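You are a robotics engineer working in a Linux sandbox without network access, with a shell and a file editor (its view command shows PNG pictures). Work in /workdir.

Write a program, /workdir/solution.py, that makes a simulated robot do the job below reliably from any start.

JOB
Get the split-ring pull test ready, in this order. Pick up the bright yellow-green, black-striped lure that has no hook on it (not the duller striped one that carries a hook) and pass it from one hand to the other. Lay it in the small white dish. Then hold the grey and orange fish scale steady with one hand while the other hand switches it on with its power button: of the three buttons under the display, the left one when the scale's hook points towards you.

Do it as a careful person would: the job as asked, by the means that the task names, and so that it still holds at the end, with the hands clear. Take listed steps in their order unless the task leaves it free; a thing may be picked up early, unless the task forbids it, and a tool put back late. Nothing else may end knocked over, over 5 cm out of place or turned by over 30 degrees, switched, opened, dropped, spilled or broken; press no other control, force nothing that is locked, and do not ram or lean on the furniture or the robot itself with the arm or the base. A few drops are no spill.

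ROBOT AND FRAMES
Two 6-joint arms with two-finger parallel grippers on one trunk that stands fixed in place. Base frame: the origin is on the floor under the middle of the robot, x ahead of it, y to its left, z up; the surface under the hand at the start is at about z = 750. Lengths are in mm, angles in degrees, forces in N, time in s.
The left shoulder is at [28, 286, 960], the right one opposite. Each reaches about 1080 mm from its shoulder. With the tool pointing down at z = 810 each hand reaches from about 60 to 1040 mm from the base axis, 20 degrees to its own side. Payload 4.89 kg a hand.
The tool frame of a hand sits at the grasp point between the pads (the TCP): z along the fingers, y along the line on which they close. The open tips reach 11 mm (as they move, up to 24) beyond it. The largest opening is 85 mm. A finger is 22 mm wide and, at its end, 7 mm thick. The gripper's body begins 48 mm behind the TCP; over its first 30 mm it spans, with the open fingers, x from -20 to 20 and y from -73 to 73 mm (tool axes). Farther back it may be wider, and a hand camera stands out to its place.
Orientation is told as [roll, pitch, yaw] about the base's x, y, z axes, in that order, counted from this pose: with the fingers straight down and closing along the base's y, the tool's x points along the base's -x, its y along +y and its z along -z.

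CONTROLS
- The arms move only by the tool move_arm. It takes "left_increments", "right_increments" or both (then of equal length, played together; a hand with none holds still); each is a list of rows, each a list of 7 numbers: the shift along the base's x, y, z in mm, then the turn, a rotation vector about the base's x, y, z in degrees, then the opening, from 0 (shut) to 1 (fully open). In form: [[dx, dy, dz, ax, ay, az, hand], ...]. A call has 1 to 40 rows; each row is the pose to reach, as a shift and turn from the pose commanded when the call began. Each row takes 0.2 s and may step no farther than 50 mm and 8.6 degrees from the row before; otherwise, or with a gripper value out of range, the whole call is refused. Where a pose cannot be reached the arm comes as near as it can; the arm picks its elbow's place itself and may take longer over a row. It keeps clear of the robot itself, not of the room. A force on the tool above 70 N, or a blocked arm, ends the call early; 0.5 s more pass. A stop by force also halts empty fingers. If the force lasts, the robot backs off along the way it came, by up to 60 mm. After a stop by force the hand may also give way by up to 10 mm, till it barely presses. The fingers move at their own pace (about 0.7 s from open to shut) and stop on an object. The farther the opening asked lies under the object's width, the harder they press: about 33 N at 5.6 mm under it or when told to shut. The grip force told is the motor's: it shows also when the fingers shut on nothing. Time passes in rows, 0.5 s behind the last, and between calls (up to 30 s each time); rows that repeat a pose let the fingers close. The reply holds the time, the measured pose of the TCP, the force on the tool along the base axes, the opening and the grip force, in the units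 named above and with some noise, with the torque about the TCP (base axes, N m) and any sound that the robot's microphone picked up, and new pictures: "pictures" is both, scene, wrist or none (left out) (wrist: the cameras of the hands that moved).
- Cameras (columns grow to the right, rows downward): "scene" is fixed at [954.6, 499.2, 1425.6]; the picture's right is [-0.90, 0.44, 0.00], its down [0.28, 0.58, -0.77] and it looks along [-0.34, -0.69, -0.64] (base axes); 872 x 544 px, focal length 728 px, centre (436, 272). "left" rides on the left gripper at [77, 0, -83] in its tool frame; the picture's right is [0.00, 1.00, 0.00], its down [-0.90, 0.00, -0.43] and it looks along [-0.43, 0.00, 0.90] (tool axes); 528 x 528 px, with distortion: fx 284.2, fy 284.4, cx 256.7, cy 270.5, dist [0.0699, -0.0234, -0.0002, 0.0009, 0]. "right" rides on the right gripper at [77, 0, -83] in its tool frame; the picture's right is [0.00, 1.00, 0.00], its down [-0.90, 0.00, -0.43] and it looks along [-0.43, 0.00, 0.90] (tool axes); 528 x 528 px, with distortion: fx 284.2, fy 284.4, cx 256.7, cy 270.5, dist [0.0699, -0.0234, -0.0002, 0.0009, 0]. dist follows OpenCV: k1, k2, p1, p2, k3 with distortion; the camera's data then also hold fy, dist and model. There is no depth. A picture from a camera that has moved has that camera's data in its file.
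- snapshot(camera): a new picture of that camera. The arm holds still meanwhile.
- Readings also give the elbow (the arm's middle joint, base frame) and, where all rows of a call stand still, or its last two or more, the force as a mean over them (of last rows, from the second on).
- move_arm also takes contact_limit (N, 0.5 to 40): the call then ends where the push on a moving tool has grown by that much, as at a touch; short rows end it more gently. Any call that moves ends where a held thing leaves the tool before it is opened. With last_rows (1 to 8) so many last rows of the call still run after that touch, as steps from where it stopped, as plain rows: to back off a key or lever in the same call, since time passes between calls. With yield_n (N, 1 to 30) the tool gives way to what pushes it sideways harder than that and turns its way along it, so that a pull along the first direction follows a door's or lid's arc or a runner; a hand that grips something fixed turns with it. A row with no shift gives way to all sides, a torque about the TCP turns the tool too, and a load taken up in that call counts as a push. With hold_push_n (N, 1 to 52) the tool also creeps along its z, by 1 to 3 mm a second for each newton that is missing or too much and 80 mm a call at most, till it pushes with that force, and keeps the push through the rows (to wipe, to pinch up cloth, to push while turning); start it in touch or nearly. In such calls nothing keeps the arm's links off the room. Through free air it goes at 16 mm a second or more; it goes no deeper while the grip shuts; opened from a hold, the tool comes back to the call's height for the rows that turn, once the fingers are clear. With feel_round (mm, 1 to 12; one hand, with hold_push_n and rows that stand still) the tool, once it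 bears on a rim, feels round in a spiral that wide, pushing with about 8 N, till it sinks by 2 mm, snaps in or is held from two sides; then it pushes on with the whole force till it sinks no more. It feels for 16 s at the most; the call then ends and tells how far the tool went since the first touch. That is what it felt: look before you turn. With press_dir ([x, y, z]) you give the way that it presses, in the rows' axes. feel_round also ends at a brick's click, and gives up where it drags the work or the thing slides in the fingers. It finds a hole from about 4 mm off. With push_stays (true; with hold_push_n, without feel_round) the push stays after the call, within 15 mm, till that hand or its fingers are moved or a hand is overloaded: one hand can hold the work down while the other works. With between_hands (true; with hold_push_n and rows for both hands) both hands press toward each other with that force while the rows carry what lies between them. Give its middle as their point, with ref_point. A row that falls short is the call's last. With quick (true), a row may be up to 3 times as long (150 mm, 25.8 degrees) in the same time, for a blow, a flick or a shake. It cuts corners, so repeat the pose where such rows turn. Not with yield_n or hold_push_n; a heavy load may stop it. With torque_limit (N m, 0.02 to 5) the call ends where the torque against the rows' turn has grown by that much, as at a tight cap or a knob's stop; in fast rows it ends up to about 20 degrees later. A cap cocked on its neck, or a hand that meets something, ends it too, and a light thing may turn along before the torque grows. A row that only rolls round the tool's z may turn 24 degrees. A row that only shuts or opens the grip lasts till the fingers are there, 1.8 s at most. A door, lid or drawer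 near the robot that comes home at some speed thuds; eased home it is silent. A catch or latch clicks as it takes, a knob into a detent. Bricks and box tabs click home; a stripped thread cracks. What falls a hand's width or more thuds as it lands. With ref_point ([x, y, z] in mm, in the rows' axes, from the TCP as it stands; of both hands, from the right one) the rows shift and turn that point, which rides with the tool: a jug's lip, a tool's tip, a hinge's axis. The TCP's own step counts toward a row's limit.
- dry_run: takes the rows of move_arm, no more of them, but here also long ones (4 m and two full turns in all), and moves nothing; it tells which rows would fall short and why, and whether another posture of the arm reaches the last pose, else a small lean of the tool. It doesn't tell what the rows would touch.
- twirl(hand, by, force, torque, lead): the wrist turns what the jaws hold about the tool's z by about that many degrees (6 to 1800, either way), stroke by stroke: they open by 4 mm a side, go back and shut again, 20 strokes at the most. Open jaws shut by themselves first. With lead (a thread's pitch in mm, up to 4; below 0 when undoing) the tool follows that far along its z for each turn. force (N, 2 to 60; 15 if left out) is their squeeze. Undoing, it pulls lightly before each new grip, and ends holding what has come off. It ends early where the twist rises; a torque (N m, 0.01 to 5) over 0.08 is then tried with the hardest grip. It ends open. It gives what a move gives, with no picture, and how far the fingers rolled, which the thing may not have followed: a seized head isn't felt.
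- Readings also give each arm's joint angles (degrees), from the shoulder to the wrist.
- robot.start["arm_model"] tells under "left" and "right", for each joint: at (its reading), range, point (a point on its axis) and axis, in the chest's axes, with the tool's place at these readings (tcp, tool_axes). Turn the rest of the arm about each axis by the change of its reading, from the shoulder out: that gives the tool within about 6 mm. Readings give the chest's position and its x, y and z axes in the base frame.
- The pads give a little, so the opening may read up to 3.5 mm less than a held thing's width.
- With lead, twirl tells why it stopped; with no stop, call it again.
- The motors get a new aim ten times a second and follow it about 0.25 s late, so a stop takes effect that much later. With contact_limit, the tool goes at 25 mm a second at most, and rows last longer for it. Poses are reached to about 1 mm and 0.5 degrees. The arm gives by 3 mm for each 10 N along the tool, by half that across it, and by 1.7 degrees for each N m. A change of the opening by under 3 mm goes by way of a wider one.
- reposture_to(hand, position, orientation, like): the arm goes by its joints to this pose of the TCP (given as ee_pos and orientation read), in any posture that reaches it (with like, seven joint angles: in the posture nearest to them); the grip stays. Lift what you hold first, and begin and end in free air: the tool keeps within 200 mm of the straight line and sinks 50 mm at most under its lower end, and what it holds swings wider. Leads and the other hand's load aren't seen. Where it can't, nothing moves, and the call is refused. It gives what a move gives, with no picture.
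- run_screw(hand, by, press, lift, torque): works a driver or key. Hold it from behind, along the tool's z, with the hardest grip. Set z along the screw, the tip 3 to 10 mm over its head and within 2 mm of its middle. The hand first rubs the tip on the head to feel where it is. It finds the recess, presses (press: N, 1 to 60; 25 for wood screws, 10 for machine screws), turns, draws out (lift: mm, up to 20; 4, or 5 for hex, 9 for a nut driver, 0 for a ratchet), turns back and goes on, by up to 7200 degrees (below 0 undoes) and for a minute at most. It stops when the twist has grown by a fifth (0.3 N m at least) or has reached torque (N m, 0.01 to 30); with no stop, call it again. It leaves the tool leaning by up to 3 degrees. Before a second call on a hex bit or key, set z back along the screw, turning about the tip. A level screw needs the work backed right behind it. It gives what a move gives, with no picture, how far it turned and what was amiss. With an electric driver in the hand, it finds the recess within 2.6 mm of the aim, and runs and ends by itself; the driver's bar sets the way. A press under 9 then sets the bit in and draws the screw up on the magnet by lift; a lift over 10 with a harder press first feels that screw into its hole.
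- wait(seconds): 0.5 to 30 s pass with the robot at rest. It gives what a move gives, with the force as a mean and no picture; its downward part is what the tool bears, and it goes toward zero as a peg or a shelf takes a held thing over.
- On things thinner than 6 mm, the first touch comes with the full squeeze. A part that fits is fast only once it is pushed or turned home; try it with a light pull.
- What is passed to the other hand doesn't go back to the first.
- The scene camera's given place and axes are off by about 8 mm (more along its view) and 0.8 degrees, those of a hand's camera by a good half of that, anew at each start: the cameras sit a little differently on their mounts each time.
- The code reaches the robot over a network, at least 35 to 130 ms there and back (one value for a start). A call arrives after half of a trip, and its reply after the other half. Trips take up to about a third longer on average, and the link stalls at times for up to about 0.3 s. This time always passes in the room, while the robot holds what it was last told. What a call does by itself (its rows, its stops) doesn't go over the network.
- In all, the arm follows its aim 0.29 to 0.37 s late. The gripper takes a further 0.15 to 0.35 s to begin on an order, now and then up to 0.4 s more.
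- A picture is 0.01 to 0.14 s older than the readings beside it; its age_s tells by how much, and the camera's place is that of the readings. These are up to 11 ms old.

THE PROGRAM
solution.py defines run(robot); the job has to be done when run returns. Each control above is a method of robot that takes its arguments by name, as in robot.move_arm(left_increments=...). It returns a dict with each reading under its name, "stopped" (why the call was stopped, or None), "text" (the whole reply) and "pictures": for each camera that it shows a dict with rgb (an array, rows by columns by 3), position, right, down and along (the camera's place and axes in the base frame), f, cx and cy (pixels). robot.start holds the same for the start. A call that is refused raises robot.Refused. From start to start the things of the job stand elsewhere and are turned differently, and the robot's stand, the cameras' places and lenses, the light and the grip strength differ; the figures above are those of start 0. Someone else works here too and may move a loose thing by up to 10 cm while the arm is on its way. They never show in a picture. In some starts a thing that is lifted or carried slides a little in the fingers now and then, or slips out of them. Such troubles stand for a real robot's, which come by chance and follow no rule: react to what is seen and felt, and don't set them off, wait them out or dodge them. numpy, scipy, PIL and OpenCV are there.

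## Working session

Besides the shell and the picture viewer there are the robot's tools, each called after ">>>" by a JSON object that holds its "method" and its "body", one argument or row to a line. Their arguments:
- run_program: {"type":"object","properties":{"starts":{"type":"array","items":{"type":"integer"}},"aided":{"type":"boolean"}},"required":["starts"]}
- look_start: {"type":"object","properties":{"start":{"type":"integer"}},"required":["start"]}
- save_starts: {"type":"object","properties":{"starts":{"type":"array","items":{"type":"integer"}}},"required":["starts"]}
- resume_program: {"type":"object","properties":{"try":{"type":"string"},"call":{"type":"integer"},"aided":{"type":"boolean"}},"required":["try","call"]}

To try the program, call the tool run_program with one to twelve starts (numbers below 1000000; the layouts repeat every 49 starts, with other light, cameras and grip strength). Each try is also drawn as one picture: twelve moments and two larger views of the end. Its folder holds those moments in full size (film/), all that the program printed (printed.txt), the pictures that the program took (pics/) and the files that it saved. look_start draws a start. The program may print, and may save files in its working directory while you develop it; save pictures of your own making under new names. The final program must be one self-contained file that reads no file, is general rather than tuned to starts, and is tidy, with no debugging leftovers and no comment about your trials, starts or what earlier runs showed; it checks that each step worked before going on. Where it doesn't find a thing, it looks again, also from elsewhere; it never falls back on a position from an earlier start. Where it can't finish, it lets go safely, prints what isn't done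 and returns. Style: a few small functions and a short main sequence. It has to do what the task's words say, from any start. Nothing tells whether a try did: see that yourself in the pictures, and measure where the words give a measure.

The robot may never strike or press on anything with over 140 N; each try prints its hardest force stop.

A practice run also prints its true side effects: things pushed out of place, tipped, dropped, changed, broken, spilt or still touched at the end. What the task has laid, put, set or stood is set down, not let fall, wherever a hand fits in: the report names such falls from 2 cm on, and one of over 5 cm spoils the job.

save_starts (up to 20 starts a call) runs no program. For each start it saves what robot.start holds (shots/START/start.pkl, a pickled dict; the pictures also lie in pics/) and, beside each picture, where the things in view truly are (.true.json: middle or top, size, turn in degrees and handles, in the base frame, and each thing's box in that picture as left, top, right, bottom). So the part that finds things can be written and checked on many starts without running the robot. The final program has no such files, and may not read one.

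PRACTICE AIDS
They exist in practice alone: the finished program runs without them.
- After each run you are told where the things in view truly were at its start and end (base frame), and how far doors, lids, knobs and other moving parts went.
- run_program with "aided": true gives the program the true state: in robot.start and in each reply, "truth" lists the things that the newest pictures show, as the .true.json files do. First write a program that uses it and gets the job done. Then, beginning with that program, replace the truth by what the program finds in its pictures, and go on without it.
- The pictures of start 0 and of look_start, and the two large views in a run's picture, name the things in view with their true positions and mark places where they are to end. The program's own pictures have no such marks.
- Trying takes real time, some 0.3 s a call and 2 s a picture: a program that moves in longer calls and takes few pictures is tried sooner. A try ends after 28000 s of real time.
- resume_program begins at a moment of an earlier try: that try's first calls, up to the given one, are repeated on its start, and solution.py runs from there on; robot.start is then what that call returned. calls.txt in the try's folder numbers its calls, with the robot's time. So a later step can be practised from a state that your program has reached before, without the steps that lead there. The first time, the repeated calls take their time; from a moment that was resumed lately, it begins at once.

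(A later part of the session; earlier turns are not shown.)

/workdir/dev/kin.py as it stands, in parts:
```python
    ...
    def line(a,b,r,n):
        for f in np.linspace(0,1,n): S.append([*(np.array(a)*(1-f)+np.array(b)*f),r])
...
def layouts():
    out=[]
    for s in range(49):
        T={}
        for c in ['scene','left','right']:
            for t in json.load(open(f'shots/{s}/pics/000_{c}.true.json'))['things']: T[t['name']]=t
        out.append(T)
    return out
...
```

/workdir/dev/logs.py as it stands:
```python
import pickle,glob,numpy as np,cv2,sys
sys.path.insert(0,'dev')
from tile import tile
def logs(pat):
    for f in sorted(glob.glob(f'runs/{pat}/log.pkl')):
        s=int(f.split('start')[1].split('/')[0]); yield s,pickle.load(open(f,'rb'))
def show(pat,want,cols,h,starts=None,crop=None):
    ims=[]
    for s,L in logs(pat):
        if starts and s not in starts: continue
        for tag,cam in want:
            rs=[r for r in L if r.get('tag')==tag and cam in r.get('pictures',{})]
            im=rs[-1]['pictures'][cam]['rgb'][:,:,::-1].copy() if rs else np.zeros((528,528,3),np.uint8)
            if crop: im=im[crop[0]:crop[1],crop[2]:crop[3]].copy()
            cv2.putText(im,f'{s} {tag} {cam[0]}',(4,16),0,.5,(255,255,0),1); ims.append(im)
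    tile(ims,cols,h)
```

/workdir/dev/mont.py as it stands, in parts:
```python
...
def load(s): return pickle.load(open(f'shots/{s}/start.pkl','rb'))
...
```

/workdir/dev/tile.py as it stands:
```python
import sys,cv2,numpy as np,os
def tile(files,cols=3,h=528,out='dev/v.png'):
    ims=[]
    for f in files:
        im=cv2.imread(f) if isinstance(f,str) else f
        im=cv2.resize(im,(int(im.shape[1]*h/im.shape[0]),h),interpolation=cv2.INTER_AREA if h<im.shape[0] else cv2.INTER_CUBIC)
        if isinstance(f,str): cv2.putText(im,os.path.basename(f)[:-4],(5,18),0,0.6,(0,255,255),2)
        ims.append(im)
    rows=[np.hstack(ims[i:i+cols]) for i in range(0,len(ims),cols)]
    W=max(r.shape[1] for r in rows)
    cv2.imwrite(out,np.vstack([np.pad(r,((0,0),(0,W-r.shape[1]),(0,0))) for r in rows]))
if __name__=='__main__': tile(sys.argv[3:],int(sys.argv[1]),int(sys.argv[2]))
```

View /workdir/dev/v.png

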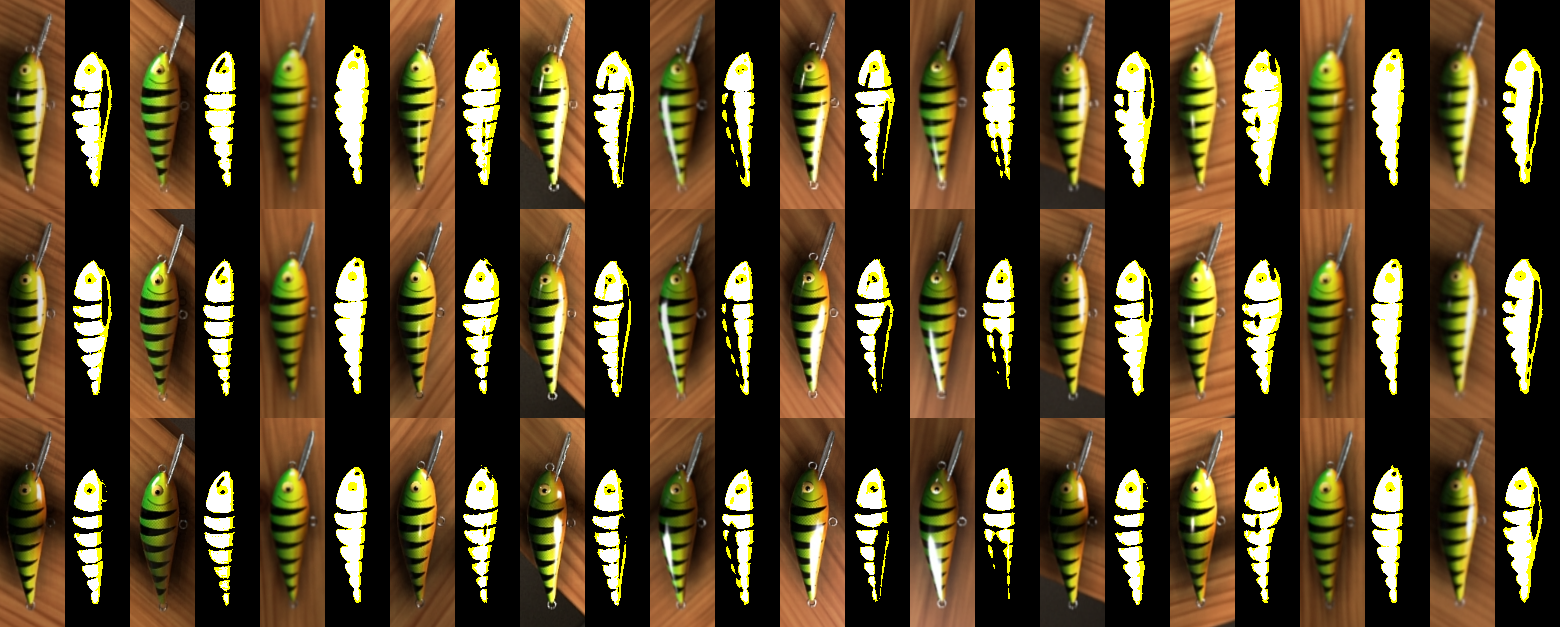

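Create /workdir/solution.py:
```python
"""Get the split-ring pull test ready.

The left hand picks up the hookless lure and passes it to the right, which lays it in the dish.
The right hand then holds the scale while the left presses its power button.
Lengths are in mm and angles in degrees; a pose is (place, axes), with the tool's axes as columns.
"""
from collections import namedtuple

import cv2
import numpy as np
from scipy.spatial.transform import Rotation

TABLE = 750.0
UP = np.array([0.0, 0.0, 1.0])
DOWN = np.diag([-1.0, 1.0, -1.0])
SIDE = {"left": 1, "right": -1}
OPEN = 85.0
READY = {"left": np.array([600.0, 350.0, 930.0]), "right": np.array([600.0, -420.0, 930.0])}
MEETING = np.array([670.0, -20.0, 900.0])
WORK_AREA = (np.array([780.0, -20.0, TABLE]), 480)

# A hand camera's nominal place and its right, down and along axes, in the tool frame.
MOUNT = np.array([77.0, 0.0, -83.0])
LENS = np.array([[0.0, 1.0, 0.0], [-0.9025, 0.0, -0.4306], [-0.4306, 0.0, 0.9025]])
# The outline of an open pad as that camera sees it: from, to, outward direction, number of samples.
PAD_EDGES = [((10.2, 44, 9.5), (10.2, 48, 9.5), (0, 0, 1), 12),
             ((6, 42.5, 9.5), (-6, 42.5, 9.5), (0, -1, 0), 8),
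             ((-10.2, 42.5, 5), (-10.2, 42.5, -17), (0, -1, 0), 12),
             ((10.2, 49.7, 7), (10.2, 49.7, 3), (0, 1, 0), 4)]

# The lure's middle is its belly eye. The hands grip on either side of it, where the body cannot roll.
LURE_NOSE, LURE_WIDTH, LURE_HALF_THICKNESS = 27.0, 19.0, 6.5
LURE_GRIP = {"left": -17.0, "right": 17.0}
DISH_RADIUS, DISH_RIM = 55.0, TABLE + 24
# The scale's frame has x pointing away from the hook and its origin in the middle of the face.
SCALE_FACE, SCALE_WIDTH = TABLE + 30.5, 72.0
SCALE_GRIP = np.array([-72.0, 0.0, -13.5])
DISPLAY = np.array([33.8, 0.0, 0.0])
POWER_BUTTON = np.array([-6.5, 17.5, 0.8])

Thing = namedtuple("Thing", "middle yaw")


class Setback(Exception):
    """A step did not go as it should."""


def require(condition, complaint):
    if not condition:
        raise Setback(complaint)


# Geometry

def turn(*vector):
    return Rotation.from_rotvec(vector, degrees=True).as_matrix()


def wrap(angle):
    return (angle + 180) % 360 - 180


def heading(vector):
    return np.degrees(np.arctan2(vector[1], vector[0]))


def point_on(thing, offset):
    return thing.middle + turn(0, 0, thing.yaw) @ offset


def aim(yaw=0.0, tilt=0.0, roll=0.0):
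    """Tool axes with the fingers tilted from straight down towards the heading yaw."""
    return turn(0, 0, yaw) @ turn(0, -tilt, 0) @ DOWN @ turn(0, 0, roll)


def tip(gap):
    """How far the fingertips reach beyond the TCP at this opening."""
    return np.sqrt(57.15 ** 2 - (gap / 2 - 6) ** 2) - 32.8


def posture(hand, place, axes):
    """The arm's spare reach, its heading and the roll of its wrist in this pose."""
    side = SIDE[hand]
    wrist = place - 242 * axes[:, 2] - [60, 420 * side, 960]
    bearing = heading(wrist) + side * np.degrees(np.arcsin(134 / np.hypot(*wrist[:2])))
    hinge = turn(0, 0, bearing)[:, 1]
    link = np.cross(axes[:, 2], hinge)
    link /= np.linalg.norm(link)
    return 817 - np.linalg.norm(wrist - 100 * link + 134 * side * hinge), bearing, heading(-link @ axes)


def coordinates(hand, place, axes):
    """Place, swing from the vertical and unwrapped yaw: lines in these keep the wrist off its stops."""
    across = np.cross(-UP, axes[:, 2])
    swing = across / max(np.linalg.norm(across), 1e-9) * np.degrees(np.arccos(np.clip(-axes[2, 2], -1, 1)))
    yaw = heading((turn(*swing).T @ axes @ DOWN)[:, 0])
    _, bearing, roll = posture(hand, place, axes)
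    return np.r_[place, swing, bearing + roll + wrap(yaw - bearing - roll)]


def from_above(hand, target, yaw):
    """The pose with the fingertips at the target, as upright and as near to this yaw as the arm allows."""
    for lean in range(0, 35, 3):
        _, bearing, roll = posture(hand, target, aim(yaw))
        axes = aim(bearing, lean, -np.clip(roll, -171, 171))
        place = target - tip(LURE_WIDTH) * axes[:, 2]
        if posture(hand, place + 60 * UP, axes)[0] > 8:
            return place, axes
    raise Setback(f"the place is out of the {hand} hand's reach")


def shifted(pose, shift):
    return pose[0] + shift, pose[1]


# Pictures

def placed(picture, position, axes):
    right, down, along = LENS @ axes.T
    return dict(picture, position=position, right=right, down=down, along=along)


def colours(picture, points):
    """What the picture shows at a two-dimensional array of points."""
    axes = np.c_[picture["right"], picture["down"], picture["along"]]
    x, y, z = np.moveaxis((points - picture["position"]) @ axes, -1, 0)
    x, y = np.clip([x, y] / np.maximum(z, 1e-3), -2, 2)
    k1, k2, p1, p2, k3 = picture.get("dist", np.zeros(5))
    r = np.minimum(x * x + y * y, 2.5)
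    gain = 1 + r * (k1 + r * (k2 + r * k3))
    x, y = x * gain + 2 * p1 * x * y + p2 * (r + 2 * x * x), y * gain + 2 * p2 * x * y + p1 * (r + 2 * y * y)
    column, row = picture["cx"] + picture["f"] * x, picture["cy"] + picture.get("fy", picture["f"]) * y
    return cv2.remap(np.float32(picture["rgb"]), np.float32(column), np.float32(row), cv2.INTER_LINEAR)


def grid(middle, length, width, step, axes=np.eye(3)):
    u, v = np.mgrid[-length:length + step / 2:step, -width:width + step / 2:step]
    return middle + np.dstack([u, v]) @ axes[:, :2].T


def find_mount(pictures):
    """Where a hand's camera truly sits, from the outline of the open pads against the wood."""
    edges = [(point * [1, side, 1], np.multiply(outward, [1, side, 1])) for side in (-1, 1)
             for start, end, outward, count in PAD_EDGES for point in np.linspace(start, end, count)]
    points, outward = np.moveaxis(np.array(edges), 1, 0)
    wood = np.mean([np.sqrt(np.float32(picture["rgb"])) @ [1, 0, -0.8] for picture in pictures], axis=0)
    view = placed(dict(pictures[0], rgb=cv2.GaussianBlur(wood, (0, 0), 1)), np.zeros(3), np.eye(3))
    mount = MOUNT
    for span, step in ((15, 1.0), (3, 0.2)):
        mounts = mount + np.mgrid[-span:span:step, -span:span:step, -span:span:step].reshape(3, -1).T
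        seen = points - mounts[:, None]
        contrast = colours(view, seen + 0.9 * outward) - colours(view, seen - 0.9 * outward)
        mount = mounts[np.clip(contrast, -1, 4).mean(1).argmax()]
    return mount


def find_dish(picture, near, span):
    """The best circle of the rim's size that is white inside and not outside."""
    points = grid(np.r_[near[:2], DISH_RIM], span + 60, span + 60, 2)
    rgb = cv2.GaussianBlur(colours(picture, points), (0, 0), 0.7)
    white = rgb.min(2) / (rgb.max(2) + 25)
    votes = []
    for angle in np.arange(0, 360, 7.5):
        inside, outside = (np.roll(white, np.int32(np.round(turn(0, 0, angle)[:2, 0] * radius / 2)), (0, 1))
                           for radius in (DISH_RADIUS - 5, DISH_RADIUS + 5))
        votes.append(np.clip((inside - outside) / 0.3, 0, 1))
    scores = cv2.GaussianBlur(np.mean(votes, axis=0), (0, 0), 1)
    return Thing(points.reshape(-1, 3)[scores.argmax()], 0.0) if scores.max() > 0.62 else None


def lime(rgb):
    red, green, blue = np.moveaxis(cv2.GaussianBlur(rgb, (0, 0), 0.7), -1, 0)
    return np.minimum(green - 0.75 * red, green - 1.7 * blue) / (green + 25)


def largest_patch(mask):
    """The convex outline, filled, of the largest part of a mask, bridging the lure's stripes."""
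    joined = cv2.morphologyEx(np.uint8(mask), cv2.MORPH_CLOSE, cv2.getStructuringElement(cv2.MORPH_ELLIPSE, (11, 11)))
    parts = cv2.findContours(joined, cv2.RETR_EXTERNAL, cv2.CHAIN_APPROX_SIMPLE)[0]
    parts = [part for part in parts if cv2.contourArea(part) > 50 and cv2.minEnclosingCircle(part)[1] < 50]
    if not parts:
        return None
    return cv2.fillConvexPoly(np.zeros_like(joined), cv2.convexHull(max(parts, key=cv2.contourArea)), 1) > 0


def lure_from(points, mask):
    """The lure's middle and the heading of its head, which is the thicker end of the patch."""
    patch = largest_patch(mask)
    if patch is None:
        return None
    centre = points[patch].mean(0)
    body = points[patch] - centre
    axis = np.linalg.svd(body, full_matrices=False)[2][0]
    axis = -axis if np.sum((body @ axis) ** 3) > 0 else axis
    return Thing(centre + ((body @ axis).max() - LURE_NOSE) * axis, heading(axis))


def find_lure_in_dish(picture, dish):
    """In the white dish any strong colour is the lure, which may lie with its orange belly up."""
    points = grid(dish.middle - 5 * UP, DISH_RADIUS, DISH_RADIUS, 1)
    rgb = colours(picture, points)
    inside = np.linalg.norm(points - dish.middle, axis=2) < DISH_RADIUS - 8
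    return lure_from(points, inside & (rgb[..., :2].max(2) > 1.8 * rgb[..., 2] + 12))


def find_lure(picture, near, span):
    """The bright lime lure; the hooked one is darker than the table around it."""
    dish = find_dish(picture, near, span)
    lure = dish and find_lure_in_dish(picture, dish)
    if lure:
        return lure
    points = grid(np.r_[near[:2], TABLE + LURE_HALF_THICKNESS], span, span, 1)
    rgb = colours(picture, points)
    bright = (lime(rgb) > 0.15) & (rgb[..., 1] > 0.8 * cv2.blur(rgb[..., 1], (61, 61)))
    return lure_from(points, (lime(rgb) > 0.05) & (cv2.blur(np.float32(bright), (31, 31)) > 0.01))


def find_held_nose(pictures, expected, axes):
    """Where the rays of both hand cameras to the held lure's nose meet, or None."""
    points = grid(expected, 70, 20, 1, axes)
    rays = []
    for picture in pictures:
        patch = largest_patch(lime(colours(picture, points)) > 0.08)
        if patch is None:
            return None
        rays.append(points[patch][-1] - picture["position"])
    first, second = (picture["position"] for picture in pictures)
    return first + rays[0] * np.linalg.lstsq(np.c_[rays[0], -rays[1]], second - first, rcond=None)[0][0]


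def detail(image, step):
    return np.float32(image - cv2.blur(image, (int(20 / step) + 1,) * 2))


def scale_face(step):
    """A drawing of the display in its bezel and of the three buttons, centred on the display."""
    points = grid(DISPLAY, 54, 28, step)

    def patch(middle, half_length, half_width):
        return np.clip(([half_length, half_width] - abs(points - middle)[..., :2]) / step + 0.5, 0, 1).prod(2)

    buttons = sum(patch(POWER_BUTTON * [1, column, 1], 6.5, 7) for column in (-1, 0, 1))
    return detail(4 * buttons + 4 * patch(DISPLAY, 16, 18.3) - patch(DISPLAY, 20, 22.3), step)[:int(80 / step)]


def match_face(picture, near, span, yaws, step):
    face, matches = scale_face(step), []
    for yaw in yaws:
        points = grid(np.r_[near[:2], SCALE_FACE], span + 54, span + 28, step, turn(0, 0, yaw))
        # A faint chequer keeps featureless areas from correlating.
        image = detail(np.sqrt(colours(picture, points)[..., 1] + 10), step) + np.indices(points.shape[:2]).sum(0) % 2
        _, score, _, (column, row) = cv2.minMaxLoc(cv2.matchTemplate(np.float32(image), face, cv2.TM_CCOEFF_NORMED))
        matches.append((score, Thing(points[row + int(54 / step), column + int(28 / step)], wrap(yaw))))
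    return max(matches, key=lambda match: match[0])


def find_scale(picture, near, span):
    _, display = match_face(picture, near, span, range(0, 360, 6), 2)
    score, display = match_face(picture, display.middle, 6, display.yaw + np.arange(-6, 6.1, 0.5), 0.5)
    return Thing(point_on(display, -DISPLAY), display.yaw) if score > 0.48 else None


def display_is_on(picture, scale):
    """Whether dark figures show in both lines of the display."""
    lines = [colours(picture, grid(point_on(scale, DISPLAY + [offset, 0, 0]), 4, 14, 0.5, turn(0, 0, scale.yaw)))
             for offset in (-8, 8)]
    return all(np.percentile(line[..., 1], 10) < 0.75 * np.percentile(line[..., 1], 90) for line in lines)


# The robot

class Rig:
    """The robot with its latest readings, the openings it was asked for and its cameras' true mounts."""

    def __init__(self, robot):
        self.robot, self.readings = robot, robot.start
        self.overview = robot.start["pictures"]["scene"]
        self.opening = dict.fromkeys(SIDE, OPEN)
        self.mount = dict.fromkeys(SIDE, MOUNT)

    def pose(self, hand):
        turned = Rotation.from_euler("xyz", self.readings[f"{hand}_orientation"], degrees=True)
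        return np.array(self.readings[f"{hand}_ee_pos"], float), turned.as_matrix() @ DOWN

    def gap(self, hand):
        return self.readings[f"{hand}_finger_gap"]

    def holds_lure(self, hand):
        return self.opening[hand] == 0 and 8 < self.gap(hand) < 30

    def send(self, rows, pictures="none", **options):
        increments = {f"{hand}_increments": [[*map(float, row), self.opening[hand] / OPEN] for row in rows[hand]]
                      for hand in rows}
        self.readings = self.robot.move_arm(**increments, pictures=pictures, **options)
        return self.readings["stopped"]

    def rows_to(self, hand, way):
        place, axes = self.pose(hand)
        turns = Rotation.from_matrix([turn(*point[3:6]) @ aim(point[6]) @ axes.T for point in way])
        return np.c_[way[:, :3] - place, turns.as_rotvec(degrees=True)]

    def travel(self, goals, step=40, **options):
        """Move hands together to their poses; returns why they stopped early, if they did."""
        starts = {hand: coordinates(hand, *self.pose(hand)) for hand in goals}
        changes = {hand: coordinates(hand, *goals[hand]) - starts[hand] for hand in goals}
        count = 1 + int(max(max(np.linalg.norm(change[:3]) / step, (np.linalg.norm(change[3:6]) + abs(change[6])) / 8)
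                            for change in changes.values()))
        for shares in np.array_split(np.arange(1, count + 1) / count, (count - 1) // 40 + 1):
            rows = {hand: self.rows_to(hand, starts[hand] + np.outer(shares, changes[hand])) for hand in goals}
            if self.send(rows, **options):
                break
        return self.readings["stopped"]

    def move(self, goals, **options):
        """Travel through what should be free air, and check the arrival."""
        stopped = self.travel(goals, **options)
        require(not stopped, stopped)
        for hand, (place, _) in goals.items():
            require(np.linalg.norm(self.pose(hand)[0] - place) < 6, f"the {hand} hand fell short")

    def shift(self, hand, shift, **options):
        return self.travel({hand: shifted(self.pose(hand), shift)}, **options)

    def grip(self, hand, opening):
        self.opening[hand] = opening
        self.send({hand: np.zeros((4, 6))})

    def look(self, hand):
        self.send({hand: np.zeros((1, 6))}, pictures="wrist")
        place, axes = self.pose(hand)
        return placed(self.readings["pictures"][hand], place + axes @ self.mount[hand], axes)


def calibrate(rig):
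    rig.move({hand: (READY[hand], aim()) for hand in SIDE})
    for hand in SIDE:
        rig.mount[hand] = find_mount([rig.robot.start["pictures"][hand], rig.look(hand)])


def withdraw(rig):
    """Back both hands out along their fingers, park them and take a new overview."""
    rig.travel({hand: shifted(rig.pose(hand), -60 * rig.pose(hand)[1][:, 2]) for hand in SIDE})
    rig.travel({hand: (READY[hand], aim()) for hand in SIDE})
    rig.overview = rig.robot.snapshot(camera="scene")["pictures"]["scene"]


def search(rig, hand, find, name):
    """Find a thing roughly in the overview, or else by passing the hand's camera over the table."""
    thing = find(rig.overview, *WORK_AREA)
    for x, y in ((580, 330), (580, 130), (580, -60), (750, -60), (750, 130), (750, 330)):
        if not thing:
            rig.move({hand: (np.array([x, SIDE[hand] * y, TABLE + 230]), aim())})
            thing = find(rig.look(hand), *WORK_AREA)
    require(thing, f"the {name} is nowhere to be seen")
    return thing


def agree(thing, other, distance=3, angle=5):
    return other and np.linalg.norm(thing.middle - other.middle) < distance and abs(wrap(thing.yaw - other.yaw)) < angle


def home_in(rig, hand, find, thing, goals_for, **options):
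    """Move to the poses that a thing calls for and look again, until it is seen where it was taken to be."""
    for _ in range(5):
        rig.move(goals_for(thing), **options)
        picture = rig.look(hand)
        believed, thing = thing, find(picture, thing.middle, 150)
        require(thing, f"the {hand} camera does not show what it came for")
        if agree(believed, thing):
            return thing, picture
    raise Setback(f"the {hand} camera's views do not agree")


# The lure

def pick_up(rig, hand):
    def grip_pose(lure):
        return from_above(hand, point_on(lure, [LURE_GRIP[hand], 0, -LURE_HALF_THICKNESS]), lure.yaw + 180)

    rig.opening[hand] = opening = 42
    lure = search(rig, hand, find_lure, "lure")
    lure, _ = home_in(rig, hand, find_lure, lure, lambda lure: {hand: shifted(grip_pose(lure), 65 * UP)})
    pose = grip_pose(lure)
    rig.move({hand: shifted(pose, 8 * UP)}, contact_limit=5)
    rig.shift(hand, -14 * UP, step=2, contact_limit=3)
    # The fingertips advance as they close.
    rig.shift(hand, (tip(LURE_WIDTH) - tip(opening) + 1) * UP)
    require(agree(lure, find_lure(rig.look(hand), lure.middle, 100), 6, 15), "the lure is not between the fingers")
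    rig.grip(hand, 0)
    rig.shift(hand, 50 * UP)
    require(rig.holds_lure(hand), "the lure did not come up")


def put_down(rig, hand, target):
    """Lower the held lure until it touches what lies under the target."""
    pose = from_above(hand, target, 0)
    rig.move({hand: shifted(pose, 45 * UP)}, contact_limit=4)
    rig.travel({hand: pose}, step=2, contact_limit=2.5)


def release(rig, hand):
    rig.shift(hand, 1.5 * UP)
    rig.grip(hand, rig.gap(hand) + 16)
    rig.shift(hand, 75 * UP)


def let_go(rig):
    """Set the lure down on the table if a hand still holds it."""
    for hand in filter(rig.holds_lure, SIDE):
        rig.move({hand: (np.r_[MEETING[0], SIDE[hand] * 180, TABLE + 110], aim())})
        rig.shift(hand, -90 * UP, step=3, contact_limit=2.5)
        release(rig, hand)


def pass_lure(rig):
    """The hands meet tip to tip, the left holding the lure's tail half and the right taking its head."""
    let_go(rig)
    pick_up(rig, "left")
    giver = aim(-65, 80, -90)
    taker = giver @ np.diag([1.0, -1.0, -1.0])
    headward, forward = giver[:, 0], giver[:, 2]
    rig.opening["right"] = 50
    rig.move({"left": (MEETING - (tip(LURE_WIDTH) - 5) * forward, giver),
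              "right": (MEETING + 35 * headward + 80 * forward, taker)})
    nose = find_held_nose([rig.look(hand) for hand in SIDE], MEETING, giver)
    require(rig.holds_lure("left") and nose is not None, "the lure is not seen in the left hand")
    out, _, ahead = (nose - MEETING) @ giver
    require(28 < out < 62 and abs(ahead) < 25, "the lure has slid too far in the left hand")
    share = 1 - (LURE_NOSE - LURE_GRIP["right"]) / np.hypot(out, ahead)
    place = MEETING + max(share * out, 26) * headward + (share * ahead + tip(LURE_WIDTH) - 12) * forward
    rig.move({"right": (place + 40 * forward, taker)})
    rig.move({"right": (place, taker)}, contact_limit=5)
    rig.grip("right", 0)
    require(rig.holds_lure("right"), "the right hand closed on nothing")
    rig.grip("left", 50)
    require(rig.holds_lure("right"), "the lure fell as the left hand opened")
    rig.shift("left", -100 * forward)


def lies_in_dish(rig, dish):
    """Look down into the dish and tell whether the lure lies well inside it."""
    def goals(dish):
        return {"right": from_above("right", dish.middle + [30, 0, 70], 0)}

    dish, picture = home_in(rig, "right", find_dish, dish, goals)
    return agree(dish, find_lure_in_dish(picture, dish), 25, 181)


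def lay_in_dish(rig):
    def target(dish):
        return np.r_[dish.middle[:2] - [LURE_GRIP["right"] - 2, 0], TABLE + 2]

    rig.move({"left": (READY["left"], aim())})
    if not rig.holds_lure("right"):
        pick_up(rig, "right")
    dish = search(rig, "right", find_dish, "dish")
    dish, _ = home_in(rig, "right", find_dish, dish,
                      lambda dish: {"right": from_above("right", target(dish) + 85 * UP, 0)})
    put_down(rig, "right", target(dish))
    require(agree(dish, find_dish(rig.look("right"), dish.middle, 100), 10), "the dish is not under the hand")
    require(rig.holds_lure("right"), "the lure slipped out on the way down")
    release(rig, "right")
    require(lies_in_dish(rig, dish), "the lure is not in the dish")


# The scale

def hold_pose(scale, back=0):
    axes = aim(scale.yaw, 35)
    return point_on(scale, SCALE_GRIP + back * np.array([-0.6, 0, 1])) - (tip(SCALE_WIDTH) - 5) * axes[:, 2], axes


def press_pose(scale, slant, back=0):
    """The shut left fingers come in from the side, with their lowest corner on the power button."""
    axes = aim(scale.yaw - slant, 50, 157)
    corner = min((axes @ [x, y, tip(0)] for x in (-11, 11) for y in (-5.2, 5.2)), key=lambda corner: corner[2])
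    return point_on(scale, POWER_BUTTON + back * np.array([-0.15, 1, 1])) - corner, axes


def plan_press(scale):
    """The least pull on the scale, then the widest angle between the hands, that brings the button in reach."""
    for pull in range(0, 150, 5):
        drawn = Thing(point_on(scale, [-pull, 0, 0]), scale.yaw)
        for slant in range(80, 61, -2):
            stands = [posture("left", *press_pose(drawn, slant, back)) for back in (0, 70)]
            if all(spare > 10 and abs(roll) < 172 for spare, _, roll in stands):
                return drawn, slant
    raise Setback("the power button is out of reach")


def press_power(rig, scale, slant):
    for _ in range(3):
        scale, picture = home_in(rig, "left", find_scale, scale,
                                 lambda scale: {"left": press_pose(scale, slant, 45)}, contact_limit=8)
        if display_is_on(picture, scale):
            return
        require(abs(rig.gap("right") - SCALE_WIDTH) < 5, "the right hand has lost the scale")
        rig.move({"left": shifted(press_pose(scale, slant), 10 * UP)}, contact_limit=5)
        rig.shift("left", -18 * UP, step=1, contact_limit=4)
        rig.shift("left", 14 * UP)
    raise Setback("the display stays blank")


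def switch_on_scale(rig):
    def goals(scale):
        return {"left": press_pose(*plan_press(scale), 70), "right": hold_pose(scale, 70)}

    rig.opening.update(left=0, right=OPEN)
    scale, _ = home_in(rig, "left", find_scale, search(rig, "right", find_scale, "scale"), goals)
    drawn, slant = plan_press(scale)
    rig.move({"right": hold_pose(scale)}, contact_limit=6)
    require(agree(scale, find_scale(rig.look("left"), scale.middle, 100), 6), "the scale is not between the fingers")
    rig.grip("right", 0)
    try:
        require(abs(rig.gap("right") - SCALE_WIDTH) < 5, "the right hand has no hold on the scale")
        rig.shift("right", drawn.middle - scale.middle, step=6, contact_limit=10)
        press_power(rig, drawn, slant)
    finally:
        rig.travel({"left": press_pose(drawn, slant, 70)})
        rig.travel({"right": hold_pose(scale)}, step=6, contact_limit=10)
        rig.grip("right", OPEN)
        rig.travel({"right": hold_pose(scale, 70)})


def check_dish(rig):
    withdraw(rig)
    if not lies_in_dish(rig, search(rig, "right", find_dish, "dish")):
        lay_in_dish(rig)


# The job

def persist(rig, step, tries=5):
    """Run a step, starting it afresh after each setback; tells whether it got done."""
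    for _ in range(tries):
        try:
            step(rig)
            return True
        except (Setback, rig.robot.Refused) as setback:
            print(f"{step.__name__}: {setback}")
            withdraw(rig)
    return False


def run(robot):
    rig = Rig(robot)
    steps = [calibrate, pass_lure, lay_in_dish, switch_on_scale, check_dish]
    while steps and persist(rig, steps[0]):
        steps.pop(0)
    persist(rig, let_go)
    withdraw(rig)
    print("Not done: " + ", ".join(step.__name__.replace("_", " ") for step in steps) if steps else "Done.")
```

```text
Existing file was successfully overwritten at /workdir/solution.py
```

```bash
cd /workdir; cat > dev/c4.py <<'E'
import sys; sys.path.insert(0,'dev'); sys.path.insert(0,'.')
from logs import *
from solution import *
import kin,time
np.set_printoptions(precision=1,suppress=True,linewidth=220)
E1={}
def add(k,*v): E1.setdefault(k,[]).append(np.hstack(v))
def rel(t,T,off): 
    F=turn(0,0,T['yaw']+off); return np.r_[((t.middle-T['centre'])@F)[:2],wrap(t.yaw-T['yaw']-off)]
for s,L in logs('009*'):
    d=pickle.load(open(f'shots/{s}/start.pkl','rb')); M={h:find_mount([d['pictures'][h]]) for h in SIDE}; T={}
    for r in L:
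        T.update({t['name']:t for t in r.get('truth') or []}); V={}; tag=r['tag']
        for h in SIDE:
            if h not in r.get('pictures',{}): continue
            R=Rotation.from_euler('xyz',r[h+'_orientation'],degrees=True).as_matrix()@DOWN
            V[h]=v=placed(r['pictures'][h],r['pictures'][h]['position']+R@(M[h]-MOUNT),R)
            if h=='left' and tag in('scalelook','held','pressed'):
                S=T['fish scale']; t=find_scale(v,np.array(S['centre'])+[30,-20,0],150); add(tag,rel(t,S,90),display_is_on(v,t))
            if h=='right' and tag in('overdish','lowdish','laid'):
                D=T['trinket dish']; t=find_dish(v,np.array(D['centre'])+[31,-20,0],150); add(tag,(t.middle-D['centre'])[:2])
            if (h=='left' and tag in('over850','over800','around') or h=='right' and tag=='laid') and s!=7:
                U=T['lime lure']; t=find_lure(v,np.array(U['centre']),150)
                if t: add('lure'+tag,rel(t,U,180))
                else: print('none',s,tag)
            if tag in('scalelook','end','holdnear','held'):
                t=find_lure(v,*WORK_AREA)
                if t and np.linalg.norm(t.middle-T['lime lure']['centre'])>30: print('false lure',s,tag,h,t)
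        if tag=='present' and s!=7: VL=V['left']
        if tag in('present','near') and s!=7:
            G=aim(-65,80,-90); Mt=np.array([660,-20,900.]); n=find_held_nose([VL,V['right']],Mt,G)
            if n is None: print('no nose',s,tag)
            else: add('nose'+tag,(n-T['lime lure']['centre'])@G)
for s,T in enumerate(kin.layouts()):
    P=pickle.load(open(f'shots/{s}/start.pkl','rb'))['pictures']; p=P['scene']
    for nm,f,off in(('lime lure',find_lure,180),('trinket dish',find_dish,0),('fish scale',find_scale,90)):
        t0=time.time(); t=f(p,*WORK_AREA)
        if t: e=rel(t,T[nm],off); add('scene '+nm,e,abs(e[2])>90,time.time()-t0)
        else: print('scene miss',s,nm)
    for h in SIDE:
        t=find_lure(P[h],*WORK_AREA)
        if t and np.linalg.norm(t.middle-T['lime lure']['centre'])>40: print('false lure at start',s,h,t,T['lime lure']['centre'])
for k,a in E1.items():
    a=np.array(a); print(k,len(a),'mean',a.mean(0),'sd',a.std(0),'min',a.min(0),'max',a.max(0))
E
time python3 dev/c4.py
```

```text
false lure 21 scalelook right Thing(middle=array([816.2, -58.9, 756.5]), yaw=np.float64(-170.47967111058955))
false lure 26 scalelook left Thing(middle=array([715. ,  18.5, 769. ]), yaw=np.float64(179.76454958094305))
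false lure 32 scalelook right Thing(middle=array([1087.1,  265. ,  756.5]), yaw=np.float64(89.78162516909183))
false lure 32 end right Thing(middle=array([1086.1,  265.2,  756.5]), yaw=np.float64(87.81679442327099))
false lure 4 scalelook left Thing(middle=array([721.2, -90. , 756.5]), yaw=np.float64(-174.52021498389854))
false lure at start 13 right Thing(middle=array([686.5, 109.1, 756.5]), yaw=np.float64(113.53041763832155)) [657.0, 141.0, 756.0]
false lure at start 24 right Thing(middle=array([780.8,  56.9, 756.5]), yaw=np.float64(129.03782106053515)) [740.0, 97.0, 756.0]
false lure at start 27 left Thing(middle=array([1039.9,  294.9,  756.5]), yaw=np.float64(-73.78479311934616)) [611.0, -28.0, 756.0]
lureover850 11 mean [-0.2 -2.8 -1. ] sd [0.8 0.9 0.7] min [-1.6 -4.4 -1.9] max [ 1.1 -1.6  0.3]
lureover800 11 mean [-0.4 -3.2 -1. ] sd [0.7 0.9 0.8] min [-1.5 -4.7 -2.5] max [ 1.  -1.9  0.4]
lurearound 11 mean [-0.5 -3.5 -1.3] sd [0.7 0.6 1.3] min [-1.6 -4.4 -3.6] max [ 0.6 -2.6  0.5]
nosepresent 11 mean [25.1  1.2  1.6] sd [0.6 0.9 1.9] min [23.9 -0.2 -2.4] max [25.9  2.7  5.1]
nosenear 11 mean [25.7  1.1  0.3] sd [0.7 0.8 1.9] min [24.2 -0.3 -4.2] max [26.5  2.5  3.6]
overdish 12 mean [-1.7  0.2] sd [0.9 1.3] min [-3. -2.] max [-1.  2.]
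lowdish 12 mean [-0.7  0.7] sd [1.1 0.9] min [-3.  0.] max [1. 2.]
laid 12 mean [-1.2  0.2] sd [1.3 1. ] min [-3. -2.] max [1. 2.]
lurelaid 11 mean [-1.2 -0.   0.1] sd [1.5 0.7 0.6] min [-3.9 -1.2 -0.8] max [1.1 1.3 1.5]
scalelook 12 mean [ 0.8 -0.6 -0.1  0. ] sd [0.5 0.5 0.3 0. ] min [-0.3 -1.7 -1.   0. ] max [1.7 0.2 0.5 0. ]
held 12 mean [ 0.6 -0.7 -0.1  0. ] sd [0.6 0.5 0.2 0. ] min [-0.3 -1.4 -0.5  0. ] max [1.7 0.4 0.  0. ]
pressed 12 mean [ 0.7 -0.6 -0.2  1. ] sd [0.6 0.5 0.3 0. ] min [-0.3 -1.2 -0.5  1. ] max [1.5 0.9 0.5 1. ]
scene lime lure 49 mean [-1.6 -4.8 -1.   0.   0.5] sd [13.4 12.8 35.9  0.2  0.1] min [ -28.9  -32.7 -177.7    0.     0.4] max [ 33.5  29.9 176.8   1.    0.6]
scene trinket dish 49 mean [ 0.  -1.2  6.3  0.5  0.2] sd [ 13.4  12.7 107.    0.5   0.1] min [ -46.3  -27.9 -173.     0.     0.2] max [ 32.3  29.1 177.    1.    0.6]
scene fish scale 49 mean [-2.  -0.4 -0.4  0.   4.6] sd [ 9.5 10.2  0.8  0.   0.6] min [-23.2 -20.5  -2.5   0.    3.6] max [20.3 22.3  1.   0.   5.7]
real	6m40.573s
user	6m5.302s
sys	0m51.963s
```

```bash
cd /workdir; cat > dev/c5.py <<'E'
import sys; sys.path.insert(0,'dev'); sys.path.insert(0,'.')
from logs import *
from solution import *
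import kin
np.set_printoptions(precision=2,suppress=True,linewidth=220)
Ls=kin.layouts(); out={'lime':[],'perch':[]}; ims={'lime':[],'perch':[]}
def stats(kind,p,c,label):
    pts=grid(np.r_[c[:2],756.5],60,60,1); rgb=colours(p,pts)
    if (rgb.sum(2)==0).mean()>.3: return
    m=lime(rgb)>0.05
    if m.sum()<15: return
    wood=(rgb[...,0]>1.3*rgb[...,1])&(rgb[...,1]>rgb[...,2])
    if wood.sum()<500: return
    g=np.percentile(rgb[m][:,1],80); w=np.median(rgb[wood],0)
    out[kind].append([g/w[0],g/w[1],np.percentile(lime(rgb)[m],80),m.sum(),label]); ims[kind].append(rgb[::-1,::-1,::-1])
for s,T in enumerate(Ls):
    perch=None
    for n,off in(('perch lure',(0,0)),('shad lure',(87,85)),('small link pack',(54,151)),('mouse pad',(12,461))):
        if n in T and perch is None: perch=np.add(T[n]['centre'][:2],off)
    P=pickle.load(open(f'shots/{s}/start.pkl','rb'))['pictures']
    for c in P:
        stats('lime',P[c],np.array(T['lime lure']['centre']),s)
        if perch is not None: stats('perch',P[c],perch,s)
for s,L in logs('009*'):
    T={}
    for r in L: T.update({t['name']:t for t in r.get('truth') or []})
    for r in L:
        for c,p in r.get('pictures',{}).items():
            if r['tag'] in('over850','over800','around') and c=='left': stats('lime',p,np.array(Ls[s]['lime lure']['centre']),s)
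            if r['tag'] in('scalelook','end','holdnear','held','laid'): stats('perch',p,np.add(T['small link pack']['centre'][:2],(54,151)),s)
for k in out:
    a=np.array(out[k]); print(k,len(a)); print(np.percentile(a[:,:4],[0,2,10,50,90,98,100],axis=0).T)
a=np.array(out['lime']); i=np.argsort(a[:,0])[:14]; print(a[i][:6]); b=np.array(out['perch']); j=np.argsort(-b[:,0])[:14]; print(b[j][:6]); k=np.argsort(-b[:,3])[:14]
cv2.imwrite('dev/v.png',np.vstack([np.hstack([ims['lime'][x] for x in i]),np.hstack([ims['perch'][x] for x in j]),np.hstack([ims['perch'][x] for x in k])]).astype(np.uint8))
E
python3 dev/c5.py
```

```text
lime 146
[[   0.47    0.85    1.      1.19    1.4     1.49    1.6 ]
 [   0.67    1.33    1.58    1.94    2.27    2.42    2.55]
 [   0.17    0.22    0.24    0.32    0.41    0.44    0.45]
 [ 308.    366.7   449.5   666.    876.5   967.4  1043.  ]]
perch 83
[[  0.15   0.26   0.45   0.57   0.77   0.9    0.95]
 [  0.23   0.39   0.7    0.92   1.23   1.41   1.45]
 [  0.08   0.08   0.1    0.13   0.15   0.15   0.16]
 [ 52.    82.44 147.4  301.   428.8  484.56 526.  ]]
[[   0.47    0.67    0.25  308.     20.  ]
 [   0.73    1.09    0.32  476.     33.  ]
 [   0.76    1.22    0.31  713.      7.  ]
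 [   0.87    1.34    0.33  756.     38.  ]
 [   0.87    1.47    0.31  645.     12.  ]
 [   0.9     1.42    0.34 1043.     47.  ]]
[[  0.95   1.41   0.08 137.    47.  ]
 [  0.93   1.45   0.08 259.     7.  ]
 [  0.89   1.32   0.09 184.    47.  ]
 [  0.85   1.34   0.1  324.     7.  ]
 [  0.84   1.41   0.08 183.    10.  ]
 [  0.78   1.23   0.13 414.    13.  ]]
```

View /workdir/dev/v.png

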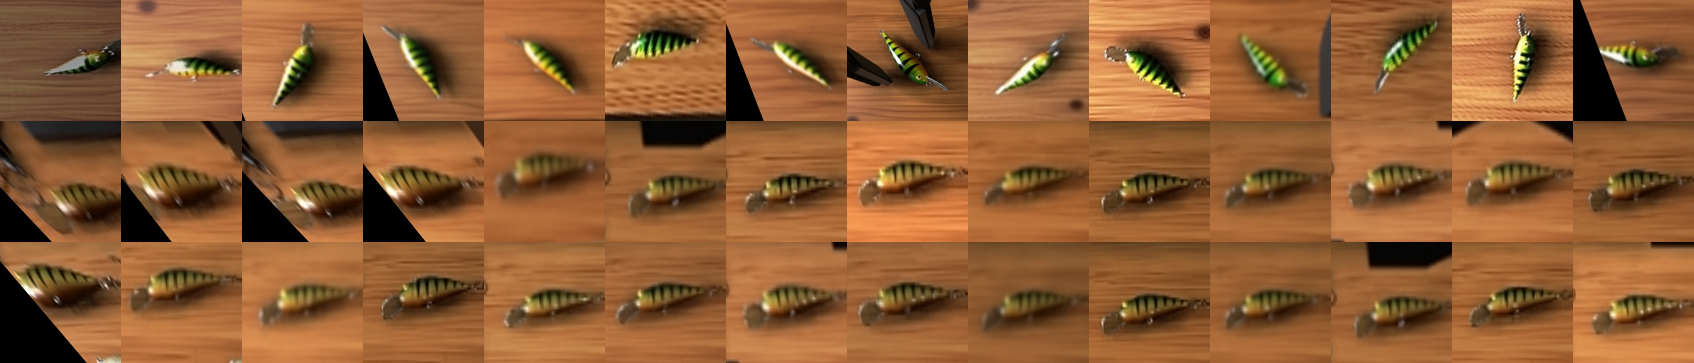

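```bash
cd /workdir; sed -e 's/out\[kind\].append(\[g\/w\[0\].*label\]);/b=rgb[...,1]>0.8*cv2.blur(rgb[...,1],(61,61)); out[kind].append([*[((lime(rgb)>t)\&b).sum() for t in(.15,.18,.21,.24)],label]);/' dev/c5.py > dev/c6.py; python3 dev/c6.py | head -20
```

```text
lime 146
[[ 28.  138.3 199.  341.  467.  586.5 634. ]
 [ 21.   97.1 158.5 297.  413.5 544.5 590. ]
 [  9.   67.8 112.5 250.  365.5 503.  549. ]
 [  0.   27.6  68.  185.5 329.5 469.1 497. ]]
perch 83
[[ 0.    0.    0.    1.   22.8  31.72 35.  ]
 [ 0.    0.    0.    0.    6.   10.36 17.  ]
 [ 0.    0.    0.    0.    0.    1.    5.  ]
 [ 0.    0.    0.    0.    0.    0.    3.  ]]
[[ 28  21  15  14  20]
 [104  89  66  52  33]
 [123  98  68  41  16]
 [140 116  80  54  43]
 [157 116  68  36  15]
 [161  69   9   0  36]]
[[35 17  5  3 19]
 [33  9  0  0 12]
 [31 10  0  0 13]
 [30  6  0  0 40]
```

```bash
cd /workdir; sed -e 's/(lime(rgb)>t)&b/(lime(rgb)>t)/' dev/c6.py > dev/c7.py; python3 dev/c7.py | head -10
```

```text
lime 146
[[163.  191.3 290.5 519.5 674.5 776.7 805. ]
 [ 69.  139.8 213.  455.  598.5 715.  750. ]
 [  9.   98.4 147.5 380.  533.  655.8 689. ]
 [  0.   38.7  93.5 298.5 459.5 597.6 633. ]]
perch 83
[[ 0.    0.    0.   22.   58.8  78.6  93.  ]
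 [ 0.    0.    0.    3.   23.6  32.08 36.  ]
 [ 0.    0.    0.    0.    6.   12.36 15.  ]
 [ 0.    0.    0.    0.    0.    3.36  7.  ]]
```

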